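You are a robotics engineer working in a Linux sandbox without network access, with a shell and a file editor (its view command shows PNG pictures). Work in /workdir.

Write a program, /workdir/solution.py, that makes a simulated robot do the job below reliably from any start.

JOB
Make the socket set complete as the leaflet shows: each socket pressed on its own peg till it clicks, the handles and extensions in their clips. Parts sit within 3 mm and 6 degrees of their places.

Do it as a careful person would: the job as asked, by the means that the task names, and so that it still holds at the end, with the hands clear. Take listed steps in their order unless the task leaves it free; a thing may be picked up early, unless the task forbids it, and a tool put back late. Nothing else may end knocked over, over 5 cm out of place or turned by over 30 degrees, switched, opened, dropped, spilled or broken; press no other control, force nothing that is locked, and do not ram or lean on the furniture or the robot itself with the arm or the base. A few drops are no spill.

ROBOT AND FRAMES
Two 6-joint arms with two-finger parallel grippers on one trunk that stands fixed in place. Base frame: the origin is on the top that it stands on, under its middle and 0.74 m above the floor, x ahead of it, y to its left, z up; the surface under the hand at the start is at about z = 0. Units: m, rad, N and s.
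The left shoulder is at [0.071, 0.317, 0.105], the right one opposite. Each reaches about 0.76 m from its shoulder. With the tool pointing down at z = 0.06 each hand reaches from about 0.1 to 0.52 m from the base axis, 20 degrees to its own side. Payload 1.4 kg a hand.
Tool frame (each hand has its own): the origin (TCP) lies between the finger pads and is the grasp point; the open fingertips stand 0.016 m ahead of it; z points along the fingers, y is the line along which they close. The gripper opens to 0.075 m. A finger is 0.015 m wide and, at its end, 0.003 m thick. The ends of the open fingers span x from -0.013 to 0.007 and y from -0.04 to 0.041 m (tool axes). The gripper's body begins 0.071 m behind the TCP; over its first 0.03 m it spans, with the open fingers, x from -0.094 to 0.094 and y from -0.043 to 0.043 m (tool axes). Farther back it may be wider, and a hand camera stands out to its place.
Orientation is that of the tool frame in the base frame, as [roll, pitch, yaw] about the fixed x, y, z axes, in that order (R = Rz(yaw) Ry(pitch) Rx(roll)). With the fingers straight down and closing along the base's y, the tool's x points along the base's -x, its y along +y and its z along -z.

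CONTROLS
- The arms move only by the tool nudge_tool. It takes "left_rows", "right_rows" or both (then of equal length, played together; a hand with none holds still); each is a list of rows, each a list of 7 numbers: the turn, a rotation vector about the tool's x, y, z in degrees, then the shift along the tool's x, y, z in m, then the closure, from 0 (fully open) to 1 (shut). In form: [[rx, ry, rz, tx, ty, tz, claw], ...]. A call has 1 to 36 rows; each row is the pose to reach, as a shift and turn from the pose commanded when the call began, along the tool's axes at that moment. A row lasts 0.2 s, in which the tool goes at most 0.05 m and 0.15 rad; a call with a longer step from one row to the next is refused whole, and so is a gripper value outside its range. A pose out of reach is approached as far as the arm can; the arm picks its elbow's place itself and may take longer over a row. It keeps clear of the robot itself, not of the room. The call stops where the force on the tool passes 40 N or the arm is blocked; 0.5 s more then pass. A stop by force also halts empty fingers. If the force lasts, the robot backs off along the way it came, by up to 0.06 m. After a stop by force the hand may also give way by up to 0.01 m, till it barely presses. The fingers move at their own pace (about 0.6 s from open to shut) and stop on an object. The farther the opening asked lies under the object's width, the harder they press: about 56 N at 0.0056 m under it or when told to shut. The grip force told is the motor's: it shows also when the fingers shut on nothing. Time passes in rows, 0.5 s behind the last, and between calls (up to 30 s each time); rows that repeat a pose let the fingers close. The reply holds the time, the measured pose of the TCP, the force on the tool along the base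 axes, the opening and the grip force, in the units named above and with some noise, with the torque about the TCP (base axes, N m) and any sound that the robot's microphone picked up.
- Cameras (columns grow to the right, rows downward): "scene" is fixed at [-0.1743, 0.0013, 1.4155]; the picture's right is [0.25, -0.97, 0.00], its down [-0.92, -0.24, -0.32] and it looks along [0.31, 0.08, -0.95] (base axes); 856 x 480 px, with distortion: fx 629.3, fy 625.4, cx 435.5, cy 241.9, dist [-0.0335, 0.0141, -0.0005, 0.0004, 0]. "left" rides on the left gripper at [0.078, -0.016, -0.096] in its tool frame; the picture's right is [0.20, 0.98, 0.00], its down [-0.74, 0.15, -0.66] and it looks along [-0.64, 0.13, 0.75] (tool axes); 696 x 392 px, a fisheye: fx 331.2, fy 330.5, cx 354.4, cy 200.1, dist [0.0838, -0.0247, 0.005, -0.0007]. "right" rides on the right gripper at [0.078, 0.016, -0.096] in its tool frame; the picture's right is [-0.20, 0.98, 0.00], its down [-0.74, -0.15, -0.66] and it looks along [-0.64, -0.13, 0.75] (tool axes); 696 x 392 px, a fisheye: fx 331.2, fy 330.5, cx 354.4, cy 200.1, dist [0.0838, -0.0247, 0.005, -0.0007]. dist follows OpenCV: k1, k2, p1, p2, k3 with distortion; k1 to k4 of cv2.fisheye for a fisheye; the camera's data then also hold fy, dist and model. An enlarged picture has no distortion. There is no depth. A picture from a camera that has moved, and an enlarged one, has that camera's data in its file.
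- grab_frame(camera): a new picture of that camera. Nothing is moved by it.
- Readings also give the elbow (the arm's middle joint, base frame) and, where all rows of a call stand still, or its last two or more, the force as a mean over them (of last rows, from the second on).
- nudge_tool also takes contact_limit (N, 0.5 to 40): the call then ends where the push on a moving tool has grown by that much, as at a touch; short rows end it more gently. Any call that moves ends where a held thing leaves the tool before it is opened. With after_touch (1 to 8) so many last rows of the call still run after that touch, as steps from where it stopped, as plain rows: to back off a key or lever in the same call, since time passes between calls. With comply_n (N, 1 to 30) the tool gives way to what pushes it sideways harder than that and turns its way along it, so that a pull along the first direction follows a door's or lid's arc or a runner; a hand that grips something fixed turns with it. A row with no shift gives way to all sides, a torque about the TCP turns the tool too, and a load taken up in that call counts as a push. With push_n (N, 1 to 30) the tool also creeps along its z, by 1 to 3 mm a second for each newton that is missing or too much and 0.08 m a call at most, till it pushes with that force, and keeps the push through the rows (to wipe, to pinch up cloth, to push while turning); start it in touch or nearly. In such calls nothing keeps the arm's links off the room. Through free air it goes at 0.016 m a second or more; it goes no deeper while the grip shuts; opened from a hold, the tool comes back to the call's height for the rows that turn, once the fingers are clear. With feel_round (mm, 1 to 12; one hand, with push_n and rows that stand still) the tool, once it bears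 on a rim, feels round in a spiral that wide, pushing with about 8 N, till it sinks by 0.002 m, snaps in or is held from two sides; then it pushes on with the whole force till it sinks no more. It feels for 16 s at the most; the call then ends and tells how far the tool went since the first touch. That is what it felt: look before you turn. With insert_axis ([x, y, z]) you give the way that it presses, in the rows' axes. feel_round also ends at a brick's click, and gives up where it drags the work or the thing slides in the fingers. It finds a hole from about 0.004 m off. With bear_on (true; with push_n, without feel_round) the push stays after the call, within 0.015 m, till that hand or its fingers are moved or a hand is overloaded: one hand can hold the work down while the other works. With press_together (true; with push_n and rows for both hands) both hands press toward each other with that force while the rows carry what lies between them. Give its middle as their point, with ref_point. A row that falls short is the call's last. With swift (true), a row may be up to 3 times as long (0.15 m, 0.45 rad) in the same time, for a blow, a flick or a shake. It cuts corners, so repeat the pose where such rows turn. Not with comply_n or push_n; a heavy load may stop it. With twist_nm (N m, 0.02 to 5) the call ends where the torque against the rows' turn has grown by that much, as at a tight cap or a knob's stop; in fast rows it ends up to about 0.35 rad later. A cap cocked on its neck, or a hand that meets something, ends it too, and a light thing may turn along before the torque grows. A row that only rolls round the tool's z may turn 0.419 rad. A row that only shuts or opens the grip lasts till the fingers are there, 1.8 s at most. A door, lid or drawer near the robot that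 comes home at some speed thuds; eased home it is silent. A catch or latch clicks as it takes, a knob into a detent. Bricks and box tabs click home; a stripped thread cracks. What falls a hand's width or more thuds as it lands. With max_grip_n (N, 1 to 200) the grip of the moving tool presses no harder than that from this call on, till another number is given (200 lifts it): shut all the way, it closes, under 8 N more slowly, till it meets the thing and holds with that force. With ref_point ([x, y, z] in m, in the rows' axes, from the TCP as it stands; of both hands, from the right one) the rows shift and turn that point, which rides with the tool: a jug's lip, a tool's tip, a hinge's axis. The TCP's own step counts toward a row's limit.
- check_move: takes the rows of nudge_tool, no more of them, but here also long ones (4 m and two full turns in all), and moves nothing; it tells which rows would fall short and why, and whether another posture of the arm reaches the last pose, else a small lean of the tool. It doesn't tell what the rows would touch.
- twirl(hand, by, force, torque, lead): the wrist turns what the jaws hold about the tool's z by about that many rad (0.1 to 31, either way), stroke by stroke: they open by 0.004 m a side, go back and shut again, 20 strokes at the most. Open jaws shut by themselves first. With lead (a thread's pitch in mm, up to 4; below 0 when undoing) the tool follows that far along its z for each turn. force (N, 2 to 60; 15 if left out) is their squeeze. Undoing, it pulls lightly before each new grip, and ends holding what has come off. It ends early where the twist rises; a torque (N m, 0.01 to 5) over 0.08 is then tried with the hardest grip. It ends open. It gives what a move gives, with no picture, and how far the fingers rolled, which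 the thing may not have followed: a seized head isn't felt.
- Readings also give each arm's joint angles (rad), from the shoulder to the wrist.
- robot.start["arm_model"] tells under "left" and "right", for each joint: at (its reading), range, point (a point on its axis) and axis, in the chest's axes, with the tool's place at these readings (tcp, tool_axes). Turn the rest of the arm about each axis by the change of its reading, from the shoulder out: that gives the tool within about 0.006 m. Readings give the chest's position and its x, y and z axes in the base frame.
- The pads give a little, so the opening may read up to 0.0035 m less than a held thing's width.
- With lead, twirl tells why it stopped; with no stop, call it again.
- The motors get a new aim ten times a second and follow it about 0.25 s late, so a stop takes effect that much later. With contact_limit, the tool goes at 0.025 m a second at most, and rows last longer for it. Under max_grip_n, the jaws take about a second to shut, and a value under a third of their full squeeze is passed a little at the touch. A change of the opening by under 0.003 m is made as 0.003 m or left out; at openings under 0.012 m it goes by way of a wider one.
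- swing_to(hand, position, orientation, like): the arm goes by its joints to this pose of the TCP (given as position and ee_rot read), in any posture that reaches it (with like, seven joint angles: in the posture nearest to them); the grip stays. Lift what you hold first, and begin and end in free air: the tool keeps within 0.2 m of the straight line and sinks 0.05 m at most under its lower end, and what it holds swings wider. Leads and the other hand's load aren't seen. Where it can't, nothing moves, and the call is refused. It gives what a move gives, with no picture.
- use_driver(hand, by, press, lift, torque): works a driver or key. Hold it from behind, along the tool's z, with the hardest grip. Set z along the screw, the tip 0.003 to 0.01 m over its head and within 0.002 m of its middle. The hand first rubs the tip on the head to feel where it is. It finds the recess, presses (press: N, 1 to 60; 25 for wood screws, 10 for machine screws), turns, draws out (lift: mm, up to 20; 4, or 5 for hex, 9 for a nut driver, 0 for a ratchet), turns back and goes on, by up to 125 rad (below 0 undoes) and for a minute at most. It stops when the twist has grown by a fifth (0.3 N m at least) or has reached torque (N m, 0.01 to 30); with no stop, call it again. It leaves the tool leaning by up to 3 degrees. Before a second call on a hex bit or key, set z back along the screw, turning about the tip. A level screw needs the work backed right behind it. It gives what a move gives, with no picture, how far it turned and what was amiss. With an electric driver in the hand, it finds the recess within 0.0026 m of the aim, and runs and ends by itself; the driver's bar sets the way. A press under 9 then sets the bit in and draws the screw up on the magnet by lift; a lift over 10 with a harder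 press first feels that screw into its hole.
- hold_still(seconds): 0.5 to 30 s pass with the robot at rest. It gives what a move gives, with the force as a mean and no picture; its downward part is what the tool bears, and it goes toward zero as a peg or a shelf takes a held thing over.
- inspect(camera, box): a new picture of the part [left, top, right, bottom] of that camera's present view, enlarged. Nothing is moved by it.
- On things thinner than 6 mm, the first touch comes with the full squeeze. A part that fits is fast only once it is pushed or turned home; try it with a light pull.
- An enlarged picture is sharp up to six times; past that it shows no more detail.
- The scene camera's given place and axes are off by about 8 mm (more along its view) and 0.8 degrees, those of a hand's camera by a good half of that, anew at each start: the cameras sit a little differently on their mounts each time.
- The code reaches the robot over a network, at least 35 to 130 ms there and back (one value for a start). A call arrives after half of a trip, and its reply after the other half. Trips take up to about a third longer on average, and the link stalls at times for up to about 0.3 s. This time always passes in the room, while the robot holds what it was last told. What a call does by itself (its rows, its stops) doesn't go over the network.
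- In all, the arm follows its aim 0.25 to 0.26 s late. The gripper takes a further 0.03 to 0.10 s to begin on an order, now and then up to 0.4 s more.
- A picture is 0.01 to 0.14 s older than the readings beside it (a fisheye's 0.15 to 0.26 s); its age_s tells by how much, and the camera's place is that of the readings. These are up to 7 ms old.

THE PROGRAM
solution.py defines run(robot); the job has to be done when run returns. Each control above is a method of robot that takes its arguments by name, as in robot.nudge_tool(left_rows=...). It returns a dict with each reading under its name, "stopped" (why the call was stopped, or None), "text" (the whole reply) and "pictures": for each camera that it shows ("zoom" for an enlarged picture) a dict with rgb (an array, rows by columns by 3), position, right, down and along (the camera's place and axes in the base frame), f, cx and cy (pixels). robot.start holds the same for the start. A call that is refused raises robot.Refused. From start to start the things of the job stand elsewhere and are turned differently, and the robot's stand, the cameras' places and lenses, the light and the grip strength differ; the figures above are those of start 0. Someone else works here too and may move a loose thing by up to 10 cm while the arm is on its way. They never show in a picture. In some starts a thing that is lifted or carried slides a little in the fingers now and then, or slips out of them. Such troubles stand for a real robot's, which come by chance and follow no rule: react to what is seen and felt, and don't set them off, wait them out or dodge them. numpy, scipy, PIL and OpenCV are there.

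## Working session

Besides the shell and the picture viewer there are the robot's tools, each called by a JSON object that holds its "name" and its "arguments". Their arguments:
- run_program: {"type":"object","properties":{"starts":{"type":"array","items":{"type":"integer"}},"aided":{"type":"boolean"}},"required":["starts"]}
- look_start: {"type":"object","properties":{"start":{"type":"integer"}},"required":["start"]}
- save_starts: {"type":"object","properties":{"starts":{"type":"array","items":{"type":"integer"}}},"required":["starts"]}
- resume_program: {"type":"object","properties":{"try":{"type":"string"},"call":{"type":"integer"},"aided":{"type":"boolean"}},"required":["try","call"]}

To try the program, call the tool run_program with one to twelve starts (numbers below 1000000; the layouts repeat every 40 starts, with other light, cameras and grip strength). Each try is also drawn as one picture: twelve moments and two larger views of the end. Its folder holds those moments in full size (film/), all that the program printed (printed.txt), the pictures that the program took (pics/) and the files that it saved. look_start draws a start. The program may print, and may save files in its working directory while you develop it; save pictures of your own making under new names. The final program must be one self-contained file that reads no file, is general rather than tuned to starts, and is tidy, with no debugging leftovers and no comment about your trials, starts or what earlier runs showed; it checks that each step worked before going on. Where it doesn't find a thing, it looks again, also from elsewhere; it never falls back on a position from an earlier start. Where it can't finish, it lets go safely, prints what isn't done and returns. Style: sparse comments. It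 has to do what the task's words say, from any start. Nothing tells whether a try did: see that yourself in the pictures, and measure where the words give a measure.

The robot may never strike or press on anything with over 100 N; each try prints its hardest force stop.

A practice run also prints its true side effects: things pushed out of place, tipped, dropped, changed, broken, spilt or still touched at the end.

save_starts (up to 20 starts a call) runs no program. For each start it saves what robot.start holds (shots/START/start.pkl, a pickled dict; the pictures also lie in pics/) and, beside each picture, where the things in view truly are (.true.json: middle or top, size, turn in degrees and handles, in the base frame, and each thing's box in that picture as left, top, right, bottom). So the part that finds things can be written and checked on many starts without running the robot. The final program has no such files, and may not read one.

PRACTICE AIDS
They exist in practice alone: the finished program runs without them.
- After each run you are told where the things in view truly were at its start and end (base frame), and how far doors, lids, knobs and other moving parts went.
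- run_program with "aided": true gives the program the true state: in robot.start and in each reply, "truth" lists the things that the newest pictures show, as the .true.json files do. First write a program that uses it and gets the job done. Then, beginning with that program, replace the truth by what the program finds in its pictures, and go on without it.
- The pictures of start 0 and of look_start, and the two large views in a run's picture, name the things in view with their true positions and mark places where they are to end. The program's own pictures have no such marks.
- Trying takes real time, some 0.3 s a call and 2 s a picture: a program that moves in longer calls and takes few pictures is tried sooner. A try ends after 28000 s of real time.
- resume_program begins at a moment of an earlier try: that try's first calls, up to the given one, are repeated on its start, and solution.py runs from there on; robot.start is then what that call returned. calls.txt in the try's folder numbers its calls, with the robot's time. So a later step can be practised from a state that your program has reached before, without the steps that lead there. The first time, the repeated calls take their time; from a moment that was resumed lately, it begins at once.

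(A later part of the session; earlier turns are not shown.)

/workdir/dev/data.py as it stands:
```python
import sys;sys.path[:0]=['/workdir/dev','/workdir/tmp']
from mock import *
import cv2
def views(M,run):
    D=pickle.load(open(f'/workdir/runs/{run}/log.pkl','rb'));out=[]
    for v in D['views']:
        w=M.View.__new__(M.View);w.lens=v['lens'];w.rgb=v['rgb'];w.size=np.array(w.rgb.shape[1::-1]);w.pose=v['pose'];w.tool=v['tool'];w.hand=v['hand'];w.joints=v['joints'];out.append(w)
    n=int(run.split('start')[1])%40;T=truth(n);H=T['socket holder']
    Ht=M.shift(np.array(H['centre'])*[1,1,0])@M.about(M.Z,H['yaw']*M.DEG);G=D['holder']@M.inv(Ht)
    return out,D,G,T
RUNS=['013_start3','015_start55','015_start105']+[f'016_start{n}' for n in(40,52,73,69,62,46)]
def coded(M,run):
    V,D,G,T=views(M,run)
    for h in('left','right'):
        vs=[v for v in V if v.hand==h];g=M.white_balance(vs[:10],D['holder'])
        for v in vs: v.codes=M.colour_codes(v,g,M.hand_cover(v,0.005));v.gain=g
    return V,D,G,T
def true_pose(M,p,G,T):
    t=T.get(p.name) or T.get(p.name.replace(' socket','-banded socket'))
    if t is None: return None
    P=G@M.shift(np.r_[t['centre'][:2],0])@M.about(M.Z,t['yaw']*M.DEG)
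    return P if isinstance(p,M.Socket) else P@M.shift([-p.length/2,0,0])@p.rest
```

```bash
cd /workdir && cat src/g_plan.py src/i_job.py
```

```text
# ---------------------------------------------------------------- grasps

TIP = 16 * MM
HOVER = 40 * MM
HOVER_EYE = np.array([0.078, 0, -0.136])


def raised(T, height):
    return shift(np.multiply.outer(height, Z)) @ T


@dataclass
class Grasp:
    hold: np.ndarray  # the part's pose in the tool's frame
    width: float
    cost: float


def tool_grasps(part):
    found = []
    for along, flip, tilt, roll in grid(part.grips, [0, np.pi], np.array([0, 15, 28]) * DEG, np.array([0, -12, 12]) * DEG):
        radius = part.radius_at(along)
        beyond = at(part.rest, Z * along)[2] - 6 * MM * tilt - abs(roll) * (radius + 6 * MM) - 0.5 * MM
        tool = (about(Z, roll) @ shift(Z * along) @ about(Y, -np.pi / 2) @ about(Z, flip)
                @ shift(Z * min(beyond, 11 * MM)) @ about(Y, -tilt) @ shift(-Z * TIP))
        sights = unit(apply(inv(tool), [Z * corners[0, 0] for _, corners in part.borders]) - HOVER_EYE)
        steepness = ((1 - (sights @ tool[2, :3]) ** 2) ** 2 * (sights[:, 0] < -0.2)).max()
        found.append(Grasp(inv(tool), 2 * radius, 12 * abs(roll) + 3 * abs(tilt - 10 * DEG) + 5 * (1 - steepness)))
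    return found


def socket_grasps(part, leans):
    """Grasps at the given angles between the fingers and the way from the socket's top to its foot."""
    narrow = part.top_radius < part.sections[0][2] and not part.deep
    found = []
    for lean in np.multiply(leans, DEG):
        level = abs(np.sin(lean)) > 0.9
        along = 12 * MM if abs(lean) > 2 else part.length - (13 if narrow else 17) * MM
        along = (10 * MM if narrow else max(part.balance, 30 * MM)) if level else along
        depth = 4 * MM if level else 0
        tool = shift(Z * along) @ about(Y, np.pi - lean) @ shift([-6 * MM * min(np.sin(lean), 0) * (not level), 0, depth - TIP])
        found.append(Grasp(inv(tool), 2 * part.radius_at(along), 0 if level else 4 * abs(np.arctan(np.tan(lean)) - 15 * DEG)))
    return found


def present_stance(part):
    """The part's present way of resting on the table, and the grasps for moving it so."""
    if isinstance(part, Tool):
        return part.rest, tool_grasps(part)
    if not part.toppled:
        return part.rest, socket_grasps(part, [-24, -12, 0, 10, 20, 30, 40])
    if part.pose[2, 2] < -0.7:
        return part.upside_down, socket_grasps(part, [-170, -160, 170])
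    return part.on_its_side, socket_grasps(part, [-110, -90, -70, 70, 90, 110])


def next_stance(part):
    """The way of resting that rights a toppled socket by one step, and the grasps for turning it so."""
    leans = np.array([-50, -44, -38, 38, 44, 50])
    if part.pose[2, 2] < -0.7:
        return part.on_its_side, socket_grasps(part, np.sign(leans) * 180 - leans)
    edge = shift(X * part.sections[0][2])
    return edge @ about(Y, 8 * DEG) @ inv(edge), socket_grasps(part, leans)


def approaches(world, arm, part, pose, grasps, spare):
    """For each grasp, the merit and the pose of the best tool pose for the part at this place."""
    spins = np.arange(36 if isinstance(part, Socket) else 1) * 10 * DEG
    tools = (pose @ about(Z, spins))[None] @ inv(np.array([grasp.hold for grasp in grasps]))[:, None]
    merits = np.full(tools.shape[:2], -np.inf)
    possible = (tools[..., 2, 2] < -0.5) & arm.reaches(raised(tools, -4 * MM)) & arm.reaches(raised(tools, HOVER))
    widths = np.array([grasp.width for grasp in grasps])
    for width in set(widths[possible.any(1)]):
        chosen = possible & (widths == width)[:, None]
        q = arm.joints_for(raised(tools[chosen], np.array([[0], [0.012], [0.025], [HOVER]])))
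        slack = world.slack(arm, q.reshape(-1, 6), width + spare, without=[part]).reshape(4, -1).min(0)
        strain = (2 * abs(q[0, :, 4]) + 0.7 * q[0, :, 5] ** 2 + 10 * np.maximum(0.2 - joint_room(q).min(0), 0))
        merits[chosen] = np.where(slack > 1.5 * MM, 6 + np.minimum(slack, 9 * MM) / MM - strain, -np.inf)
    best = merits.argmax(1)
    return merits[np.arange(len(best)), best], tools[np.arange(len(best)), best]


TAKING_SPARE = 13 * MM
LEAVING_SPARE = 7 * MM


def options(world, part, pose, grasps, spare=TAKING_SPARE):
    return {arm: approaches(world, arm, part, pose, grasps, spare) for arm in world.arms}


@dataclass
class Leg:
    """One carry of a part by one arm."""
    merit: float = -np.inf
    part: Part = None
    arm: Arm = None
    grasp: Grasp = None
    source: np.ndarray = None
    target: np.ndarray = None
    rest: np.ndarray = None  # the part's pose at the end, if that is not its home


def best_of(legs):
    return max([Leg(), *legs], key=lambda leg: leg.merit)


def best_leg(part, grasps, sources, targets, rest=None):
    legs = []
    for arm in sources:
        merits = np.minimum(sources[arm][0], targets[arm][0]) - [grasp.cost for grasp in grasps]
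        k = merits.argmax()
        legs.append(Leg(merits[k], part, arm, grasps[k], sources[arm][1][k], targets[arm][1][k], rest))
    return best_of(legs)


def resting_places(world, part, stance, rng, count):
    """Free poses on the table where the part can be set down for a new grip."""
    x, y, yaw = rng.uniform([0.11, -0.45, -np.pi], [0.45, 0.45, np.pi], (1500, 3)).T
    poses = shift(np.c_[x, y + world.table_middle[1], 0 * x]) @ about(Z, yaw) @ shift(
        -at(stance, Z * part.length / 2) * [1, 1, 0]) @ stance
    axis = apply(poses, np.outer(np.linspace(0, part.length, 6), Z))
    things = world.fixtures() + world.obstacles([part])[1:]
    room = np.min([thing.distance(axis).min(1) for thing in things], 0) - part.radius
    reach = np.array([norm(axis.mean(1) - arm.base[:3, 3], axis=1) for arm in world.arms])
    ends = [part.pose, world.home(part)][:1 + (not part.toppled)]
    needed = np.argmin([norm(at(T, Z * part.length / 2) - [arm.base[:3, 3] for arm in world.arms], axis=1) for T in ends], 1)
    awkward = abs(reach[needed] - 0.32).max(0) + np.maximum(0.06 - room, 0) * 2 + 0.04 * rng.random(len(x))
    return poses[room > 0.02][np.argsort(awkward[room > 0.02])[:count]]


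def plan_shift(world, part, rng, worth, to_beat=-np.inf):
    """The best carry to a free place on the table; worth tells how good a place is to go on from."""
    stance, grasps = present_stance(part)
    sources = options(world, part, part.pose, grasps)
    best = Leg()
    if best_leg(part, grasps, sources, sources).merit > to_beat:
        for tried, pose in enumerate(resting_places(world, part, stance, rng, 40)):
            leg = best_leg(part, grasps, sources, options(world, part, pose, grasps), pose)
            if leg.merit > best.merit:
                leg.merit = min(leg.merit, worth(pose))
                best = best_of([best, leg])
            if best.merit > 10 - 0.25 * tried:
                break
    return best if best.merit > to_beat else Leg()


def plan_leg(world, part, rng, whim):
    """The next carry: of the part to its goal, else to a better place to go on from, else of a neighbour out of its way."""
    if part.toppled:
        stance, grasps = next_stance(part)
        goals = [(pose, options(world, part, pose, grasps)) for pose in resting_places(world, part, stance, rng, 24)]
    else:
        grasps = present_stance(part)[1]
        goals = [(None, options(world, part, world.home(part), grasps, LEAVING_SPARE))]
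    for grasp in grasps:
        grasp.cost += whim * rng.random()

    def onward(pose):
        sources = options(world, part, pose, grasps)
        return best_of(best_leg(part, grasps, sources, targets, rest) for rest, targets in goals)

    best = onward(part.pose)
    if best.merit < 6:
        best = best_of([best, plan_shift(world, part, rng, lambda pose: onward(pose).merit, best.merit + 3)])
    for neighbour in world.neighbours(part, 0.07):
        if best.part is None:
            best = plan_shift(world, neighbour, rng, lambda pose: 100 * norm(pose[:3, 3] - part.middle))
    if best.part is None:
        raise Trouble(f'no way to carry the {part.name} home')
    return best
# ---------------------------------------------------------------- the job

def aligned(actual, wanted, along):
    """The smallest motion that brings a part's axis, and the point so far along it, to where they are wanted."""
    swing = np.cross(actual[:3, 2], wanted[:3, 2])
    return shift(at(wanted, Z * along)) @ turn(swing) @ shift(-at(actual, Z * along))


class Job(Lookout):
    def spot(self, part, view):
        """Corrects the part's pose from a close view."""
        score, pose = polish(part, part.pose, [view], strict=False)
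        ends = 0
        if isinstance(part, Tool):
            ends, slid = slide_along(part, pose, view)
            pose = slid if ends > 0.25 else pose
        note('spot', part.name, score, ends, (pose - part.pose)[:3, 3] / MM)
        if score < 0.3:
            part.lose()
            raise Trouble(f'the {part.name} is no longer where it was')
        part.pose = pose

    def pick(self, part, leg):
        arm, grip = leg.arm, inv(part.pose) @ leg.source
        self.travel(arm, arm.joints_for(raised(leg.source, HOVER)), leg.grasp.width + TAKING_SPARE)
        self.spot(part, arm.look())
        compare(self, part, part.pose)
        arm.settle(raised(part.pose @ grip, 10 * MM), Z * TIP, 2 * MM, 3)
        arm.line(part.pose @ grip, learn=False)
        arm.set_opening(0)
        width = arm.reading('gripper_width')
        hold = inv(arm.pose) @ part.pose
        note('  width', arm.hand, (width - leg.grasp.width) / MM, (inv(leg.grasp.hold) @ hold)[:3, 3] / MM, twist(leg.grasp.hold)[3:] / DEG)
        if abs(width + 1.2 * MM - leg.grasp.width) > 4 * MM:
            arm.set_opening(leg.grasp.width + TAKING_SPARE)
            part.lose(fallen=True)
            raise Trouble(f'missed the {part.name}')
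        centred = hold.copy()
        centred[1, 2:] = 0, 0
        arm.held, arm.width = part, width
        arm.hold = aligned(hold, centred, at(inv(hold), Z * TIP)[2]) @ hold
        arm.line(raised(arm.pose, HOVER))

    def measure_hold(self, arm):
        part = arm.held
        if isinstance(part, Tool):
            return
        pixels = arm.lens.image_of(apply(inv(arm.mount) @ arm.hold, part_surface(part)))
        view = arm.look(np.r_[np.maximum(pixels.min(0) - 15, 0), np.minimum(pixels.max(0) + 15, arm.lens.size)])
        fit = fit_part(part, view, view.tool @ arm.hold, view.tool @ shift(Z * 0.008), [3 * MM, 1.5 * MM, 2 * MM, 0.01, 0.012, 0.01])
        hold = inv(view.tool) @ fit.pose
        note('  hold', fit.inliers, fit.share, twist(hold @ inv(arm.hold))[3:] / DEG, (hold - arm.hold)[:3, 3] / MM)
        arm.hold = hold

    def sight_part(self, arm):
        """The held part's pose, by sight of the holder."""
        view = arm.look()
        self.sight_holder(arm, view)
        compare(self, arm.held, view.tool @ arm.hold)
        return view.tool @ arm.hold

    def lower(self, arm):
        """Lines the held part up over its mount and lowers it; gives the tool's pose with the part at home."""
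        part = arm.held
        home = self.world.home(part)
        self.measure_hold(arm)
        arm.line(raised(aligned(arm.pose @ arm.hold, home, part.datum) @ arm.pose, part.clearance + 5 * MM))
        goal = aligned(self.sight_part(arm), home, part.datum) @ arm.pose
        arm.settle(raised(goal, part.clearance), at(arm.hold, Z * part.datum), 1.2 * MM, 6)
        arm.clicked = False
        arm.line(goal, step=0.004, learn=False)
        note('  down', (at(arm.pose @ arm.hold, Z * part.datum) - at(goal @ arm.hold, Z * part.datum)) / MM, arm.reading('ft_force'))
        return goal

    def press(self, arm, goal):
        """Pushes the held socket down ever harder, until it clicks."""
        foot, aim = arm.hold[:3, 3], arm.aim
        for force in (10, 18, 25):
            if arm.clicked:
                break
            arm.push(aim, foot, force)
            note('  push', force, (at(arm.pose, foot) - at(goal, foot)) / MM, arm.reading('ft_force'))
            if (at(arm.pose, foot) - at(goal, foot))[2] > 7 * MM:
                break
        arm.send([aim] * 2)

    def release(self, arm, spare):
        arm.set_opening(arm.reading('gripper_width') + spare + 1.5 * MM)
        arm.held = None
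        arm.line(raised(arm.pose, HOVER))

    def seat_socket(self, arm):
        part = arm.held
        for _ in range(3):
            goal = self.lower(arm)
            self.press(arm, goal)
            if arm.clicked:
                part.pose, part.seated = self.world.home(part), True
                self.release(arm, LEAVING_SPARE)
                arm.look()
                compare(self, part, part.pose)
                return
            arm.line(raised(goal, HOVER))
        raise Trouble(f'the {part.name} does not click home')

    def seat_tool(self, arm):
        """Lays the tool in its clips and rubs it to and fro, so that it drops between the end stops."""
        part = arm.held
        goal = self.lower(arm)
        axis, point = self.world.home(part)[:3, 2], at(arm.hold, Z * part.datum)
        for slide in (5 * MM, -5 * MM, 0):
            height = (at(arm.pose, point) - at(goal, point))[2]
            arm.line(shift(axis * slide + Z * (height - 3 * MM * bool(slide))) @ goal, step=0.002, learn=False)
            note('  rub', (at(arm.pose, point) - at(goal, point)) / MM, arm.reading('ft_force'))
        part.pose = self.world.home(part)
        self.release(arm, LEAVING_SPARE)
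        self.check_tool(arm, part)

    def check_tool(self, arm, part):
        """Looks from the side whether a tool lies level between its end stops."""
        home = self.world.home(part)
        axis = apply(home, np.outer(np.linspace(-0.01, part.length + 0.01, 7), Z))
        joints, quality = self.view_choices(arm, axis)
        sight = unit(at(arm.pose_for(joints), arm.mount[:3, 3]) - axis[3])
        merit = quality.min(1) + quality.mean(1) - abs(sight @ home[:3, 2]) - 2 * abs(sight[:, 2] - 0.75)
        self.travel(arm, joints[merit.argmax()], 5 * MM)
        view = arm.look()
        self.sight_holder(arm, view)
        slides = np.arange(-14, 15) * MM
        poses = self.world.holder @ [part.lodged(slide) for slide in slides]
        scores = agreement(part, poses, [view], strict=False)
        best = scores.argmax()
        part.pose, part.seated = poses[best], abs(slides[best]) < END_PLAY
        note('  check', scores[best], slides[best] / MM)
        compare(self, part, part.pose)
        if scores[best] < 0.3:
            part.lose(fallen=True)

    def set_down(self, arm, rest):
        part = arm.held
        goal = aligned(arm.pose @ arm.hold, rest, part.length / 2) @ arm.pose
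        arm.settle(raised(goal, 8 * MM), Z * TIP, 3 * MM, 2)
        arm.line(raised(goal, -2.5 * MM), learn=False)
        part.pose = shift(rest[:3, 3] * [1, 1, 0]) if rest[2, 2] > 0.7 else rest
        self.release(arm, TAKING_SPARE)

    def carry(self, leg):
        """Takes a part one leg further, or else back to where it was."""
        part, arm = leg.part, leg.arm
        try:
            self.pick(part, leg)
            self.travel(arm, arm.joints_for(raised(leg.target, HOVER)))
            if leg.rest is not None:
                self.set_down(arm, leg.rest)
            elif isinstance(part, Socket):
                self.seat_socket(arm)
            else:
                self.seat_tool(arm)
        finally:
            self.rise(arm)
            if arm.held:
                self.travel(arm, arm.joints_for(raised(leg.source, HOVER)))
                self.set_down(arm, part.pose)

    def rise(self, arm):
        """Lifts a hand that has been stopped low down."""
        if not arm.aim_known:
            arm.resync()
        height = arm.pose[2, 3]
        if height < 0.05:
            arm.line(raised(arm.pose, 0.07 - height))

    def put_home(self, part, tries=10):
        setbacks = 0
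        for _ in range(tries):
            if part.seated:
                break
            try:
                if part.pose is None:
                    self.find(part)
                leg = plan_leg(self.world, part, self.rng, whim=min(setbacks, 4))
                note('LEG', leg.part.name, leg.arm.hand, leg.merit, 'home' if leg.rest is None else 'rest')
                self.carry(leg)
            except Trouble as trouble:
                setbacks += 1
                note('TROUBLE', str(trouble))
        checkpoint(self, part.name)

    def complete(self):
        self.draw_in()
        self.find_holder()
        for arm in self.arms:
            self.calibrate(arm)
        self.survey()
        checkpoint(self, 'survey')
        for _ in range(2):
            for part in self.world.parts:
                self.put_home(part)
            for part in self.world.parts:
                if isinstance(part, Tool) and part.seated:
                    self.check_tool(min(self.arms, key=lambda arm: norm(arm.base[:3, 3] - part.middle)), part)
            if all(part.seated for part in self.world.parts):
                break

    def withdraw(self):
        for arm in self.arms:
            self.travel(arm, arm.parking)
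```

```bash
cd /workdir && cat src/d_parts.py src/h_look.py
```

```text
# ---------------------------------------------------------------- recognising parts

@cache
def likeness(colour):
    """How well each coded pixel value suits a surface; the last entry is for pixels that the hand covers."""
    cube = grid(*[np.arange(2, 256, 4)] * 3).astype(np.float32)
    shades = np.linspace(SHADES[colour][:-1], SHADES[colour][1:], 10).reshape(-1, 3)
    miss = np.min([norm(cube - shade, axis=1) / (9 + 0.075 * norm(shade)) for shade in shades], 0)
    return np.append(1 / (1 + miss ** 4), np.nan).astype(np.float32)


def colour_codes(image):
    return np.clip(image / 4, 0, 63).astype(np.int32) @ np.int32([64 * 64, 64, 1])


def likeness_at(view, colour, points):
    x, y = np.moveaxis(np.clip(view.project(points) + 0.5, 0, view.size - 1).astype(int), -1, 0)
    return likeness(colour)[view.codes[y, x]]


def on_side(angles, radius, heights):
    a, z = grid(np.multiply(angles, DEG), heights).T
    return np.c_[radius * np.cos(a), radius * np.sin(a), z]


def features(part, upward):
    """Patches as (colour, points in it, points around it, is an end face), with x towards the eye."""
    found = []
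    for k, (z0, z1, r, colour) in enumerate(part.sections):
        if colour is None or z1 - z0 < 9 * MM or (upward and colour == 'steel'):
            continue
        heights = np.linspace(z0 + 3 * MM, z1 - 3 * MM, int((z1 - z0) / 0.016) + 2)
        ends = [z for j, z in ((k - 1, z0 - 4 * MM), (k + 1, z1 + 4 * MM))
                if not 0 <= j < len(part.sections) or part.sections[j][3] not in (colour, None)]
        around = np.vstack([on_side([-90, 90], r + 3.5 * MM, heights), on_side([-30, 0, 30], r, ends)])
        found.append((colour, on_side(np.linspace(-1, 1, 4) * (32 if colour == 'steel' else 50), r, heights), around, False))
    if upward:
        r, z = part.sections[-1 if upward > 0 else 0][2], [part.length * (upward > 0)]
        found.append(('metal', on_side(range(0, 360, 36), 0.9 * r - 0.8 * MM, z),
                      on_side(range(80, 281, 40), r + 3 * MM, z), True))
    return found


def nearness(view, points):
    return np.clip((0.46 - norm(view.eye - points, axis=-1)) / 0.25, 0, 1)


def agreement(part, poses, views, strict=True):
    """How well the views show the part at each pose, from 0 to 1. If strict, a patch out of sight counts against it."""
    upward = int(round(poses[0, 2, 2] / 1.4))
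    patches = features(part, upward)
    middles = at(poses, Z * part.length / 2)
    sums, weights = np.zeros((2, len(patches), len(poses)))
    for view in views:
        weight = nearness(view, middles) * view.inside(view.project(middles), -40)
        k = np.flatnonzero(weight)
        if not len(k):
            continue
        sight = unit(view.eye - middles[k])
        along = (sight * poses[k, :3, 2]).sum(1)
        facing = ((sight + Z)[:, None] @ poses[k, :3, :3])[:, 0]
        frames = poses[k] @ about(Z, np.arctan2(facing[:, 1], facing[:, 0]))
        for j, (colour, within, around, end) in enumerate(patches):
            a, b = (likeness_at(view, colour, apply(frames, points)) for points in (within, around))
            seen = np.isfinite(a).mean(1)
            w = weight[k] * seen ** 2 * np.clip(2 * (abs(along) if end else np.sqrt(1 - along ** 2)) - 0.3, 0, 1)
            sums[j, k] += w * (np.nansum(a, 1) / (seen * len(within) + 1e-6) - np.nansum(b, 1) / (np.isfinite(b).sum(1) + 1e-6))
            weights[j, k] += w
    shares = np.ones_like(weights) if strict else np.minimum(weights, 0.5) ** 2 + 1e-9
    return np.exp(np.average(np.log(np.maximum(sums / (weights + 0.15), 0.02)), 0, shares))


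def stances(part, fallen):
    """Groups of poses in which the part can rest, with its key section over the origin."""
    def spun(T, count):
        return about(Z, np.arange(count) * 2 * np.pi / count) @ shift(-at(T, Z * np.mean(part.key[:2])) * [1, 1, 0]) @ T

    if isinstance(part, Tool):
        return [spun(part.rest, 60)]
    return [spun(part.rest, 1)] + fallen * [spun(part.upside_down, 1), spun(part.on_its_side, 24)]


def presence(colour, centres, radius, views):
    """How much the views show the colour at the near side of upright cylinders."""
    sums, weights = np.zeros((2, len(centres)))
    for view in views:
        weight = nearness(view, centres)
        k = np.flatnonzero(weight)
        value = likeness_at(view, colour, centres[k] + radius * unit((view.eye - centres[k]) * [1, 1, 0]))
        sums[k] += weight[k] * np.nan_to_num(value)
        weights[k] += weight[k] * np.isfinite(value)
    return sums / (weights + 0.3)


def locate(part, views, spots, fallen=False, count=4):
    """Likely poses of the part on the given spots, as (score, pose) with the best first."""
    z0, z1, radius, colour = part.key
    found = []
    for group in stances(part, fallen):
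        lying = len(group) > 1
        centres = spots + at(group[0], Z * (z0 + z1) / 2) + Z * radius * (lying and isinstance(part, Socket))
        value = presence(colour, centres, radius * (not lying), views)
        likely = np.argsort(-value)[:max(1, (value > 0.25).sum())]
        around = centres[likely, None] + on_side(range(0, 360, 60), radius + 0.015, [0])
        value = value[likely] - presence(colour, around.reshape(-1, 3), 0, views).reshape(-1, 6).mean(1)
        likely = likely[np.argsort(-value)[:min(30000 // len(group), 1500)]]
        poses = (shift(spots[likely])[:, None] @ group).reshape(-1, 4, 4)
        scores = agreement(part, poses, views)
        middles = at(poses, Z * part.length / 2)
        for _ in range(count):
            best = scores.argmax()
            if scores[best] < 0.1:
                break
            found.append(polish(part, poses[best], views))
            scores[(norm(middles - middles[best], axis=1) < 0.022) & (poses[:, :3, 2] @ poses[best, :3, 2] > 0)] = 0
    return sorted(found, key=lambda item: -item[0])


def polish(part, pose, views, strict=True):
    """Slides and turns the part on its surface to where it agrees best, as (score, pose)."""
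    for step in (2.5 * MM, 1.2 * MM, 0.6 * MM):
        k = np.arange(-2, 3) * step
        moves = grid(k, k, [0], [0], [0], k[::2] / part.length if abs(pose[2, 2]) < 0.7 else [0])
        pivot = shift(at(pose, Z * part.length / 2))
        poses = pivot @ untwist(moves) @ inv(pivot) @ pose
        scores = agreement(part, poses, views, strict)
        pose = poses[scores.argmax()]
    return scores.max(), pose


def slide_along(part, pose, view):
    """Slides a lying tool along its axis to where its borders show, as (score, pose)."""
    eye = at(inv(pose), view.eye)
    facing = np.arctan2(eye[1], eye[0] + 0.5 * norm(eye[:2])) / DEG
    moves = np.arange(-14, 14, 0.25) * MM
    poses = pose @ shift(np.outer(moves, Z))
    score, total = 0 * moves, 0.1
    for way, corners in part.borders:
        z, r = max(corners, key=lambda c: way * (c[0] - eye[2]) / (norm(eye[:2]) - c[1]))
        within, beyond = (likeness_at(view, part.key[3], apply(poses, on_side(
            facing + np.linspace(-20, 20, 5), r, z + side * way * np.arange(0.25, 5, 0.25) * MM))) for side in (-1, 1))
        seen = np.isfinite(within + beyond)
        weight = seen[abs(moves) < 5 * MM].mean() ** 2 * unit(eye - Z * z)[0] ** 4
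        score += weight * np.nansum(within - beyond, 1) / np.maximum(seen.sum(1), 0.4 * seen.shape[1])
        total += weight
    return score.max() / total, poses[score.argmax()]


def part_edges(part, pose, view):
    """The part's outlines and colour borders as the view shows them, each with the colour just inside it."""
    eye = at(inv(pose), view.eye)
    facing, across = np.arctan2(eye[1], eye[0]) / DEG, np.hypot(eye[0], eye[1])
    pieces = []

    def add(points, along, outward, colour):
        pieces.append((points, *np.broadcast_arrays(along, outward, points)[:2], np.full(len(points), colour, object)))

    for k, (z0, z1, r, colour) in enumerate(part.sections):
        limb = np.arccos(min(r / across, 1)) / DEG
        plain = colour in ('steel', None) or (colour == 'black' and part.key[3] != 'black')
        arc = facing + np.linspace(-0.85, 0.85, 25) * limb
        if not plain or z1 - z0 > 9 * MM:
            sides = on_side([facing - limb, facing + limb], r, np.linspace(z0 + 2 * MM, z1 - 2 * MM, int((z1 - z0) / 0.002)))
            add(sides, Z, sides * [1, 1, 0], None if plain else colour)
        for z, way in ((z0, -1), (z1, 1)):
            if not plain or (k, way) == (0, -1):
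                ring = on_side(arc, r - 0.7 * MM * (z == 0), [z])
                add(ring, np.cross(Z, ring), way * Z, None if plain else colour)
    if eye[2] > part.length and isinstance(part, Socket):
        ring = on_side(facing + np.linspace(105, 255, 30), part.top_radius - 0.9 * MM, [part.length])
        add(ring, np.cross(Z, ring), ring * [1, 1, 0], None if part.deep else 'steel')
    points, *rest = [np.concatenate(column) for column in zip(*pieces)]
    rays = points[:, None] + unit(eye - points)[:, None] * np.geomspace(2 * MM, 0.06, 14)[:, None]
    hidden = np.any([(rays[..., 2] > z0) & (rays[..., 2] < z1) & (norm(rays[..., :2], axis=2) < r - 0.5 * MM)
                     for z0, z1, r, _ in part.sections], (0, 2))
    *geometry, colours = [column[~hidden] for column in (points, *rest)]

    def judge(profile):
        strength = norm(profile[:, 2:] - profile[:, :-2], axis=2)
        codes = np.pad(colour_codes(profile), ((0, 0), (4, 4)), 'edge')
        likely = np.full(strength.shape, 0.6)
        for colour in set(colours) - {None}:
            like = likeness(colour)[codes[colours == colour]]
            likely[colours == colour] = like[:, :-10] * (1 - 0.8 * like[:, 10:])
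        return strength, strength * likely / 2

    return *geometry, judge


def fit_part(part, view, start, frame, spread):
    per_mm = view.lens['f'] * MM / norm(view.eye - frame[:3, 3])
    return fit_edges(view, lambda T: part_edges(part, T, view), start, frame, np.array(spread),
                     np.round(np.array([4, 2.5, 1.2, 0.6, 0.5]) * per_mm + 1), view.codes < 0, blur=0.6 + 0.08 * per_mm)


# ---------------------------------------------------------------- looking around

class Lookout:
    """Chooses views, keeps the arms calibrated and finds things."""

    def __init__(self, robot):
        self.robot = robot
        self.arms = [Arm(robot, 'left'), Arm(robot, 'right')]
        self.world = World(self.arms)
        self.rng = np.random.default_rng(0)
        self.views = []

    def travel(self, arm, goal, opening=None):
        opening = arm.opening if opening is None else opening
        for other in self.arms:
            if other is not arm and abs(other.joints - other.parking).max() > 0.1:
                other.swing(self.world.route(other, other.parking, other.opening, self.rng))
                other.aim_known = False
        if not arm.aim_known:
            arm.resync()
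        arm.swing(self.world.route(arm, goal, opening, self.rng), opening)

    def draw_in(self):
        for arm in self.arms:
            arm.resync(rise=0.01)
            goal = arm.parking
            arm.swing([np.r_[arm.joints[0], goal[1:5], arm.joints[5]], goal], opening=5 * MM)

    def view_choices(self, arm, points, count=2500):
        """Random joint poses, and how well each of them shows each point."""
        r, bearing, z, yaw, tilt = self.rng.uniform([0.11, -1.9, 0.115, -1.8, -0.15], [0.45, 1.9, 0.19, 1.8, 0.5], (count, 5)).T
        places = arm.base[:3, 3] * [1, 1, 0] + np.c_[r * np.cos(bearing), r * np.sin(bearing), z]
        tools = downward(places, bearing + yaw, tilt) @ about(X, self.rng.normal(0, 0.1, count))
        tools = tools[arm.reaches(tools, 0.08) & (places[:, 0] > 0.09)]
        tools = tools[self.world.slack(arm, arm.joints_for(tools), 5 * MM) > 0.02]
        local = apply(inv(tools @ arm.mount), points)
        rays = at(tools, arm.mount[:3, 3])[:, None] - points
        distance, slant = norm(rays, axis=-1), np.arccos(unit(rays)[..., 2])
        pixels = arm.lens.image_of(local)
        tip = arm.lens.image_of(at(inv(arm.mount), Z * 0.016))
        behind_fingers = pixels[..., 1] > tip[1] - 25 + 0.5 * np.maximum(abs(pixels[..., 0] - tip[0]) - 30, 0)
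        visible = arm.lens.inside(pixels, 18) & ~behind_fingers & ~self.world.hidden(at(tools, arm.mount[:3, 3]), points)
        quality = visible * np.clip((0.42 - distance) / 0.17, 0, 1)
        return arm.joints_for(tools), quality * np.clip(np.minimum(slant - 0.2, 1.1 - slant) / 0.2, 0, 1)

    def tour(self, arm, stops):
        """Visits the joint poses, nearest first, and yields a picture from each."""
        stops = list(stops)
        while stops:
            stop = stops.pop(np.argmin([norm((q - arm.joints) * [2, 1, 1, 1, 1, 1]) for q in stops]))
            try:
                self.travel(arm, stop, 5 * MM)
            except Trouble as trouble:
                note('TOUR', str(trouble))
                continue
            view = arm.look()
            self.views.append((arm, view))
            yield view

    def fit_holder(self, arm, view, start, loose):
        poses = {part: view.tool @ arm.hold if part is arm.held else part.pose for part in self.world.parts}
        solids = [solid for part, pose in poses.items() if pose is not None for solid in part_solids(part, pose)]
        spread, reaches = ((0.03, 0.1), (20, 12, 8, 5, 3, 2, 2)) if loose else ((0.003, 0.012), (8, 5, 3, 2))
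        fit = fit_edges(view, lambda T: holder_edges(self.world.parts, at(inv(T), view.eye)), start, view.tool,
                        np.repeat(spread, 3), reaches, silhouette(view, solids, 3) | (view.codes < 0))
        note('   holder', loose, fit.inliers, fit.share, (inv(view.tool) @ fit.pose @ inv(self.world.holder) @ view.tool)[:3, 3] / MM)
        return fit if fit.inliers > (300 if loose else 60) and fit.share > 0.45 else None

    def sight_holder(self, arm, view, search=False):
        """Corrects the view's pose by the holder's print, and the arm's calibration with it."""
        world = self.world
        start = search_holder(view, world.parts, world.holder, 0.07, 10 * DEG)[1] if search else world.holder
        fit = self.fit_holder(arm, view, start, search)
        if fit is None:
            return False
        view.pose = world.holder @ inv(fit.pose) @ view.pose
        view.tool = view.pose @ inv(arm.mount)
        arm.calibrate(view.joints, view.pose, fit.information)
        return True

    def find_holder(self):
        world = self.world
        view = View(self.robot.grab_frame(camera='scene')['pictures']['scene'])
        score, world.holder = search_holder(view, world.parts, shift(X * 0.3) @ about(Z, -np.pi / 2), 0.36, 20 * DEG)
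        world.table_middle = world.holder[:3, 3]

    def calibrate(self, arm, count=10):
        spots = apply(self.world.holder, grid(np.linspace(-0.16, 0.16, 7), np.linspace(-0.085, 0.085, 4), [0]))
        for batch in (1, 2, count - 3):
            joints, quality = self.view_choices(arm, spots)
            shown = quality.mean(1)
            keep = shown > (0.55 if batch > 1 else 0.8) * shown.max()
            joints, shown = joints[keep], shown[keep]
            taken = [q for q, _, _ in arm.sightings]
            stops = []
            for _ in range(batch):
                novelty = np.min([norm((joints - q) * [1, 1.5, 1.5, 2, 2, 0.8], axis=1) for q in taken + stops] or [shown], 0)
                stops.append(joints[novelty.argmax()])
            for view in self.tour(arm, stops):
                _ = self.sight_holder(arm, view, search=len(arm.sightings) < 4) or self.sight_holder(arm, view, search=True)

    def scan(self, spots):
        """Takes views that together show each spot from more than one side."""
        cells = np.unique(np.round(spots / 0.03), axis=0) * 0.03 + Z * 0.02
        need = np.full(len(cells), 2.0)
        views = []
        for arm in sorted(self.arms, key=lambda a: -abs(a.joints - a.parking).max()):
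            own = cells[:, 1] * arm.side > -0.05
            if need[own].sum() < 3:
                continue
            joints, quality = self.view_choices(arm, cells)
            stops = []
            while len(joints):
                gain = np.minimum(quality, need)[:, own].sum(1)
                best = gain.argmax()
                if gain[best] < min(6, 0.12 * len(cells)):
                    break
                stops.append(joints[best])
                need = np.maximum(need - quality[best], 0)
                quality[norm(joints - joints[best], axis=1) < 0.5] = 0
            for view in self.tour(arm, stops):
                self.sight_holder(arm, view)
                views.append(view)
        return views

    def survey(self):
        world = self.world
        world.leaflet = search_leaflet([view for _, view in self.views], world.holder)
        spots = world.free_spots()
        self.scan(spots[(abs(spots[:, :2] - [0.295, world.table_middle[1]]) < [0.255, 0.54]).all(1)])
        for arm in self.arms:
            arm.gain = white_balance([view for a, view in self.views if a is arm], world.holder)
        views = [arm.place_view(view) for arm, view in self.views]
        for part in sorted(world.parts, key=lambda p: (-p.length, -p.radius)):
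            self.identify(part, views, world.free_spots())

    def identify(self, part, views, spots):
        found = locate(part, views, spots, part.fallen, count=2) if len(spots) else []
        note('  identify', part.name, [f[0] * 10 for f in found])
        part.pose = found[0][1] if found and found[0][0] > 0.45 else None
        return part.pose is not None

    def find(self, part):
        """Looks for a part in widening circles."""
        views = []
        for radius in (0.13, 0.26, 2.0):
            spots = self.world.free_spots()
            if part.last_seen is not None:
                spots = spots[norm((spots - part.last_seen)[:, :2], axis=1) < radius + part.length / 3]
            views += self.scan(spots)
            if self.identify(part, views, spots):
                return
        raise Trouble(f'the {part.name} is not to be found')
```

```bash
cd /workdir && cat src/c_vision.py dev/dbg.py dev/logs.py dev/x1.py dev/x3.py
```

```text
# ---------------------------------------------------------------- pictures and edge fitting

def camera_pose(picture):
    T = shift(picture['position'])
    u, _, v = np.linalg.svd(np.array([picture['right'], picture['down'], picture['along']]).T)
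    T[:3, :3] = u @ v
    return T


class View:
    """A picture together with the pose of its camera."""

    def __init__(self, picture):
        self.lens = {key: picture[key] for key in ('f', 'fy', 'cx', 'cy', 'model', 'dist') if key in picture}
        self.rgb = picture['rgb']
        self.size = np.array(self.rgb.shape[1::-1])
        self.read_pose = camera_pose(picture)
        self.pose = self.read_pose
        self.gain = np.ones(3, np.float32)

    @property
    def eye(self):
        return self.pose[:3, 3]

    def image_of(self, local):
        x, y, z = np.moveaxis(local, -1, 0)
        k = self.lens.get('dist')
        if self.lens.get('model') == 'fisheye':
            r = np.hypot(x, y) + 1e-12
            t = np.minimum(np.arctan2(r, z), 1.5)
            gain = t * (1 + t ** 2 * (k[0] + t ** 2 * (k[1] + t ** 2 * (k[2] + t ** 2 * k[3])))) / r
            a, b = x * gain, y * gain
        else:
            a, b = x / np.maximum(z, 1e-6), y / np.maximum(z, 1e-6)
            if k is not None:
                r2 = np.minimum(a * a + b * b, 3.0)
                gain = 1 + r2 * (k[0] + r2 * (k[1] + r2 * k[4]))
                a, b = (a * gain + 2 * k[2] * a * b + k[3] * (r2 + 2 * a * a),
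                        b * gain + 2 * k[3] * a * b + k[2] * (r2 + 2 * b * b))
        lens = self.lens
        return np.stack([lens['f'] * a + lens['cx'], lens.get('fy', lens['f']) * b + lens['cy']], -1)

    def project(self, points):
        return self.image_of((points - self.eye) @ self.pose[:3, :3])

    def inside(self, pixels, border=3):
        return ((pixels > border) & (pixels < self.size - 1 - border)).all(-1)

    def smooth(self, sigma):
        return cv2.GaussianBlur(self.rgb * self.gain, (0, 0), sigma)


def sample(image, pixels):
    """Bilinear lookup for a two-dimensional array of pixel positions."""
    pixels = np.clip(pixels, -1e4, 1e4).astype(np.float32)
    return cv2.remap(image, pixels[..., 0], pixels[..., 1], cv2.INTER_LINEAR, borderMode=cv2.BORDER_REPLICATE)


def match_edges(view, image, covered, T, edges, reach):
    """Searches across each model edge for the change in colour that the edges' judge likes best."""
    points, along, outward, judge = edges
    pixels = view.project(apply(T, points))
    tangent = view.project(apply(T, points + 1e-4 * along)) - pixels
    normal = unit(tangent[:, ::-1] * [1, -1])
    normal *= np.sign((normal * (view.project(apply(T, points + 1e-4 * outward)) - pixels)).sum(1))[:, None]
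    offsets = np.arange(-reach - 1, reach + 1.01, 0.5)
    strength, score = judge(sample(image, pixels[:, None] + normal[:, None] * offsets[:, None]))
    offsets = offsets[1:-1]
    k = np.argmax((score * np.exp(-0.5 * (offsets / reach) ** 2))[:, 1:-1], 1) + 1
    i = np.arange(len(k))
    before, peak, after = strength[i, k - 1], strength[i, k], strength[i, k + 1]
    found = offsets[k] + 0.5 * np.clip(0.5 * (before - after) / np.minimum(before - 2 * peak + after, -1e-6), -1, 1)
    x, y = np.clip(pixels + 0.5, 0, view.size - 1).astype(int).T
    visible = view.inside(pixels) & ~covered[y, x]
    ok = (score[i, k] > 1) & visible
    return points[ok], (pixels + normal * found[:, None])[ok], normal[ok], int(visible.sum())


@dataclass
class Fit:
    pose: np.ndarray
    information: np.ndarray
    inliers: int
    share: float


def fit_edges(view, edges_at, start, frame, spread, reaches, covered, blur=0.8):
    """Fits a rigid pose to the picture. The prior's spread is a twist in the given frame."""
    image = view.smooth(blur)
    local, v = inv(frame) @ start, np.zeros(6)
    nudges = np.vstack([np.zeros(6), 1e-5 * np.eye(6)])
    for reach in reaches:
        T = frame @ untwist(v) @ local
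        points, targets, normals, tried = match_edges(view, image, covered, T, edges_at(T), reach)
        for _ in range(5):
            misses = ((targets - view.project(apply(frame @ untwist(v + nudges) @ local, points))) * normals).sum(-1)
            J = (misses[0] - misses[1:]).T / 1e-5
            weight = 0.25 / (1 + (misses[0] / (0.25 * reach)) ** 2) / max(1, reach / 4) ** 2
            information = J.T @ (J * weight[:, None])
            v += np.linalg.solve(information + np.diag(spread ** -2), J.T @ (weight * misses[0]) - v / spread ** 2)
    inliers = int((abs(misses[0]) < 0.5 * reaches[-1]).sum())
    return Fit(frame @ untwist(v) @ local, information, inliers, inliers / max(tried, 1))


# ---------------------------------------------------------------- the holder

PRINTED_BARS = [(-170.4, -72.5, -38, 25, 'red'), (-72.5, 24, -38, 14.6, 'steel'), (78.9, 168.9, -38, 14.6, 'steel'),
                (-168.2, -8.2, -84, 14.6, 'steel'), (7.7, 88.3, -84, 25, 'yellow'), (88.3, 167.9, -84, 14.6, 'steel')]
PRINTED_DISC = (41.8, -38, 18.2)


def holder_edges(parts, eye):
    """Edges of the holder's rim and of the rings and outlines printed on it, for an eye in the holder's frame."""
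    pieces = []

    def add(points, outward, inner, outer='plate', height=PLATE):
        outward = np.broadcast_to(np.pad(np.atleast_2d(outward), ((0, 0), (0, 1))), (len(points), 3))
        step = np.subtract(COLOURS[outer], COLOURS[inner])
        pieces.append((np.c_[points * MM, np.full(len(points), height)], np.cross(Z, outward), outward,
                       np.tile(step, (len(points), 1))))

    def compass(angles):
        return np.c_[np.cos(angles), np.sin(angles)]

    for part in parts:
        if isinstance(part, Socket):
            radius = max(part.top_radius / MM, 11) + 0.7
            n = compass(np.linspace(0, 2 * np.pi, int(2.5 * radius), endpoint=False))
            for side in (-1, 1):
                add(part.home[:2, 3] / MM + n * (radius + 1.5 * side), n * side, part.colour)
    for u0, u1, v, width, colour in PRINTED_BARS:
        u = np.arange(u0 + 2, u1 - 1, 3.0)
        for side in (-1, 1):
            add(grid(u, [v + side * width / 2]), [0, side], colour)
        if colour != 'steel':
            add(grid([u1], v + np.arange(-6, 7, 2.0)), [1, 0], colour, 'steel')
    n = compass(np.r_[0:151:8, 210:360:8] * DEG)
    add(PRINTED_DISC[:2] + n * PRINTED_DISC[2], n, 'steel')
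    for n in np.array([[1, 0], [-1, 0], [0, 1], [0, -1]]):
        half, span = abs(n) @ HOLDER_HALF, abs(n[::-1]) @ HOLDER_HALF - 0.008
        line = np.outer(np.arange(-span, span, 0.004), n[::-1])
        add((line + n * half) / MM, n, 'rim', 'table', 0 if eye[:2] @ n > half else RIM_TOP)
        half -= RIM_WIDTH
        add((line + n * half) / MM, -n, 'rim', 'plate', RIM_TOP if eye[:2] @ n > half else PLATE)
    *geometry, steps = [np.concatenate(column) for column in zip(*pieces)]

    def judge(profile):
        change = profile[:, 2:] - profile[:, :-2]
        aligned = (change * unit(steps)[:, None]).sum(2)
        likely = np.clip((aligned / (norm(change, axis=2) + 1e-6) - 0.7) / 0.2, 0, 1)
        return aligned, aligned * likely / np.maximum(3, 0.08 * norm(steps, axis=1))[:, None]

    return *geometry, judge


def holder_print(parts, u, v):
    image = np.tile(np.float32(COLOURS['plate']), u.shape + (1,))
    for part in parts:
        if isinstance(part, Socket):
            r = np.hypot(u - part.home[0, 3], v - part.home[1, 3])
            ring = abs(r - max(part.top_radius, 11 * MM) - 0.7 * MM) < 1.5 * MM
            image[ring | (r < PEG_RADIUS)] = COLOURS[part.colour]
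    u, v = u / MM, v / MM
    for u0, u1, middle, width, colour in PRINTED_BARS:
        image[(u > u0) & (u < u1) & (abs(v - middle) < width / 2)] = COLOURS[colour]
    image[np.hypot(u - PRINTED_DISC[0], v - PRINTED_DISC[1]) < PRINTED_DISC[2]] = COLOURS['steel']
    image[(abs(u) > 182) | (abs(v) > 109)] = COLOURS['rim']
    return image


def contrast(image):
    detail = cv2.GaussianBlur(image, (0, 0), 1.2) - cv2.GaussianBlur(image, (0, 0), 4.8)
    detail = detail @ np.float32([[0.5, 0.8, 0.5], [0.5, -0.8, 0.5], [0.5, 0, -1]])
    return detail / (norm(detail, axis=2, keepdims=True) + 15)


def search_holder(view, parts, guess, span, yaw_span):
    """Best match of the holder's print near a guessed pose, as (score, pose)."""
    cell = 2 * MM
    half = np.round(HOLDER_HALF / cell).astype(int)
    margin = int(span / cell)
    fine = np.meshgrid(*[(np.arange(-2 * h, 2 * h) + 0.5) * cell / 2 for h in half])
    pattern = contrast(cv2.resize(holder_print(parts, *fine), None, fx=0.5, fy=0.5, interpolation=cv2.INTER_AREA))
    u, v = np.meshgrid(*[(np.arange(-h - margin, h + margin) + 0.5) * cell for h in half])
    plane = np.stack([u, v, 0 * u + PLATE], -1)
    image = view.smooth(1.0)
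    best = (-1.0, guess)
    for yaw in np.arange(-yaw_span, yaw_span + 0.01, 2.5 * DEG):
        T = guess @ about(Z, yaw)
        pixels = view.project(apply(T, plane))
        seen = contrast(sample(image, pixels)) * view.inside(pixels)[..., None]
        _, score, _, place = cv2.minMaxLoc(cv2.matchTemplate(seen, pattern, cv2.TM_CCORR))
        score /= (pattern ** 2).sum()
        if score > best[0]:
            best = (score, T @ shift(np.r_[(np.array(place) - margin) * cell, 0]))
    return best


def search_leaflet(views, holder):
    """Pose of the leaflet's lower edge, where pale paper meets the reddish table."""
    maps = []
    for view in views:
        image = view.smooth(1.0)
        reddish = np.clip(((image[..., 0] - image[..., 2]) / (image.sum(2) + 20) - 0.04) / 0.06, 0, 1)
        maps.append((np.clip((image.min(2) - 60) / 50, 0, 1) * (1 - reddish), reddish))
    half = LEAFLET_SIZE[0] / 2
    across, upward = np.linspace(-half, half, 20), np.linspace(0.01, 0.12, 8)

    def outline(grow):
        sides = apply(about(X, LEAFLET_LEAN), grid([-half - grow, half + grow], upward, [0]))
        return np.vstack([grid(across, [-grow], [0]), sides]) + Z * 4 * MM

    best = holder @ shift(Y * (HOLDER_HALF[1] + 0.06))
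    for step, count in ((0.016, 8), (0.006, 3), (0.002, 3)):
        k = np.arange(-count, count + 1)
        moves = grid(k * step, k * step * 0.6, [0], [0], [0], k * step * 3)
        poses = best @ untwist(moves)
        inner, outer = apply(poses, outline(-0.7 * step)), apply(poses, outline(0.7 * step))
        score = 0
        for view, (paper, table) in zip(views, maps):
            a, b = view.project(inner), view.project(outer)
            score += (sample(paper, a) * sample(table, b) * (view.inside(a) & view.inside(b))).sum(1)
        best = poses[score.argmax()]
    return best


def white_balance(views, holder):
    """Gains that give the holder's pale bars their known colour."""
    bars = np.vstack([grid(np.arange(u0 + 4, u1 - 3, 4.0) * MM, [v * MM], [PLATE])
                      for u0, u1, v, _, colour in PRINTED_BARS if colour == 'steel'])
    seen = []
    for view in views:
        pixels = view.project(apply(holder, bars))
        seen.extend(sample(view.smooth(0.8), pixels[None])[0][view.inside(pixels)])
    seen = np.array(seen)
    brightness = seen.sum(1)
    return np.float32([170, 173, 175] / np.median(seen[brightness > 0.8 * np.percentile(brightness, 85)], 0))


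import pickle,time,traceback,os,re
LOG=[];SHOW=False;NOTES=open('notes.txt','w');CALLS=[0]
def note(*a,show=False):
    s=' '.join(x if isinstance(x,str) else str(np.round(np.asarray(x,float),2 if np.ndim(x)==0 else 1).tolist()) for x in a)
    NOTES.write(f'{CALLS[0]} {s}\n');NOTES.flush()
    if show: print(s)
class Counted:
    def __init__(s,r): s._r=r
    def __getattr__(s,k):
        v=getattr(s._r,k)
        if k in('start','Refused'): return v
        def f(**kw):
            CALLS[0]+=1;r=v(**kw)
            t=r['text'];heard=[l for l in t.split('\n') if not re.match('(left_|right_|time|chest|truth|\\s*$)',l) and 'stops so far' not in l and 'joints allow' not in l]
            if 'truth' in r: TRUTH[:]=r['truth']
            if heard and k not in('grab_frame','inspect'): note('    TEXT',k,' | '.join(heard)[:600])
            return r
        return f
_look=Arm.look
def _l(self,box=None):
    v=_look(self,box)
    LOG.append(dict(call=CALLS[0],hand=self.hand,png=cv2.imencode('.png',v.rgb)[1],lens=v.lens,pose=v.pose,tool=v.tool,joints=v.joints,gain=v.gain,opening=v.opening,
        truth=list(TRUTH),held=self.held and self.held.name,hold=self.hold,zoom=box is not None,holder=JOB[0].world.holder if JOB else None,parts={p.name:(p.pose,p.seated) for p in JOB[0].world.parts} if JOB else None))
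    return v
Arm.look=_l
JOB=[];TRUTH=[];MOVES=[]
_send=Arm.send
def _s(self,aims,opening=None,**o):
    a0,q0=self.aim.copy(),self.joints
    try: _send(self,aims,opening,**o)
    finally: MOVES.append(dict(call=CALLS[0],hand=self.hand,a0=a0,q0=q0,a=self.aim.copy(),q=self.joints,F=self.reading('ft_force'),M=self.reading('ft_torque'),held=self.held and self.held.name,hold=self.hold,base=self.read_base,edges=self.edges.copy(),sag=self.sag(self.joints)))
Arm.send=_s
def checkpoint(job,name):
    r=job.robot;job.robot=None;V=job.views;job.views=[]
    st=dict(arms=[{k:v for k,v in a.__dict__.items() if k not in('robot','reply','lens','held')}|dict(lens=dict(a.lens.__dict__,rgb=None),held=a.held and a.held.name) for a in job.arms],
        world={k:v for k,v in job.world.__dict__.items() if k not in('arms','parts')},parts={p.name:(p.pose,p.seated) for p in job.world.parts},calls=CALLS[0])
    job.robot=r;job.views=V;pickle.dump(st,open(f'ck_{CALLS[0]}.pkl','wb'));note('CHECKPOINT',name,str(CALLS[0]))
def restore(robot,path):
    st=pickle.load(open(path,'rb'));job=Job.__new__(Job);job.robot=robot;job.arms=[];job.rng=np.random.default_rng(1);job.views=[]
    for d in st['arms']:
        a=Arm.__new__(Arm);a.__dict__.update(d);l=View.__new__(View);l.__dict__.update(d['lens']);a.lens=l;a.clicked=False;a.aim_known=False;a.__dict__.setdefault('edges',np.array([-Arm.FRICTION,Arm.FRICTION]));a.robot=robot;a.reply=robot.start;job.arms.append(a)
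    job.world=World(job.arms);job.world.__dict__.update(st['world']);CALLS[0]=st['calls']
    for p in job.world.parts:
        p.pose,p.seated=st['parts'][p.name]
        for a in job.arms:
            if a.held==p.name: a.held=p
    JOB[:]=[job];return job
def save(): pickle.dump(LOG,open('log.pkl','wb'));pickle.dump(MOVES,open('moves.pkl','wb'))

def true_of(part):
    return next((t for t in TRUTH if t['name'] in(part.name,part.name.replace(' socket','-banded socket'))),None)
def compare(job,part,pose):
    t=true_of(part);H=next((t for t in TRUTH if 'holder' in t['name']),None)
    if H: compare.H=shift(np.array(H['centre'])*[1,1,0])@about(Z,H['yaw']*DEG)
    c=Z*part.length/2;mine=at(inv(job.world.holder)@pose,c)-at(part.home,c)
    if t and hasattr(compare,'H'): note('   VS est',mine/MM,'true',(at(inv(compare.H),t['centre'])-at(part.home,c))/MM,'tilt',t['tilt'],'yaw',t['yaw'])
    else: note('   VS est',mine/MM)
import sys;sys.path[:0]=['/workdir/dev']
from data import *
def logviews(M,run,first=0,calls=None):
    out=[]
    for d in pickle.load(open(f'/workdir/runs/{run}/log.pkl','rb')):
        if d['call']<first or (calls and d['call'] not in calls): continue
        v=M.View.__new__(M.View);v.__dict__.update(d);v.rgb=cv2.imdecode(d['png'],1);v.size=np.array(v.rgb.shape[1::-1])
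        v.codes=np.where(M.hand_cover(v),-1,M.colour_codes(v.smooth(0.6)));out.append(v)
    return out
def part(M,name): return next(p for p in M.make_parts() if p.name==name)
def sheet(ims,cols,w,h=None):
    h=h or w;o=[]
    for im in ims:
        s=min(w/im.shape[1],h/im.shape[0]);im=cv2.resize(im,None,fx=s,fy=s,interpolation=cv2.INTER_AREA if s<1 else cv2.INTER_CUBIC)[:h,:w];o.append(np.pad(im,((0,h-im.shape[0]),(0,w-im.shape[1]),(0,0))))
    o+=[o[0]*0]*(-len(o)%cols);cv2.imwrite('/workdir/tmp/a.png',np.vstack([np.hstack(o[i:i+cols]) for i in range(0,len(o),cols)])[...,::-1])
def dots(im,px,col,r=1):
    for p in px: cv2.circle(im,(int(p[0]*16),int(p[1]*16)),int(r*16),col,-1,cv2.LINE_AA,4)
def offline(M,run,ck):
    st=pickle.load(open(f'/workdir/runs/{run}/ck_{ck}.pkl','rb'));job=M.Job(Robot(M,int(run.split('start')[1])%40))
    for a,d in zip(job.arms,st['arms']):
        l=a.lens;a.__dict__.update(d);a.lens=l;a.held=None
    job.world.__dict__.update(st['world'])
    for p in job.world.parts: p.pose,p.seated=st['parts'][p.name][:2]
    return job
def run(robot):
    t=time.time();robot=Counted(robot)
    try:
        job=Job(robot);JOB[:]=[job];w=job.world
        job.complete();job.withdraw()
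        print('left:',[p.name for p in w.parts if not p.seated])
    except Exception: print(traceback.format_exc()[-700:])
    save();print('real',round(time.time()-t),'calls',CALLS[0])
def run(robot):
    job=Job(robot);job.draw_in();rng=np.random.default_rng(0);out=[];t=time.time()
    for arm,op,n in((job.arms[0],.058,260),(job.arms[0],.025,200),(job.arms[1],.005,140),(job.arms[1],.045,100)):
        arm.resync();arm.set_opening(op);k=0
        while k<n:
            b,z,yaw,tilt,roll=rng.uniform([-1.3,-.095,-1.9,-.55,-.15],[1.3,.06,1.9,.8,.15])
            if rng.random()<.5: z=rng.uniform(-.085,-.02)
            r=np.r_[.3,np.linspace(.235,.065,35)]
            T=downward(np.c_[r*np.cos(b),r*np.sin(b),z+0*r],b+yaw,tilt)@about(X,roll);q=inverse(T);ok=joint_room(q)>.02
            m=np.argmin(np.r_[ok,False])
            if m<6 or body_slack(q[m-1:m],hand_spheres(op),arm.side)[0]>.02: continue
            k+=1;mv=twist(inv(forward(arm.aim))@T[:m])
            try: txt=robot.check_move(**{arm.hand+'_rows':np.c_[mv[:,3:]/DEG,mv[:,:3],np.full(m,1-op/.075)].tolist()})['text']
            except robot.Refused as e: txt='REFUSED '+str(e)
            out.append((arm.side,op,q[:m],txt))
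    pickle.dump(out,open('guard.pkl','wb'));print(time.time()-t)
```

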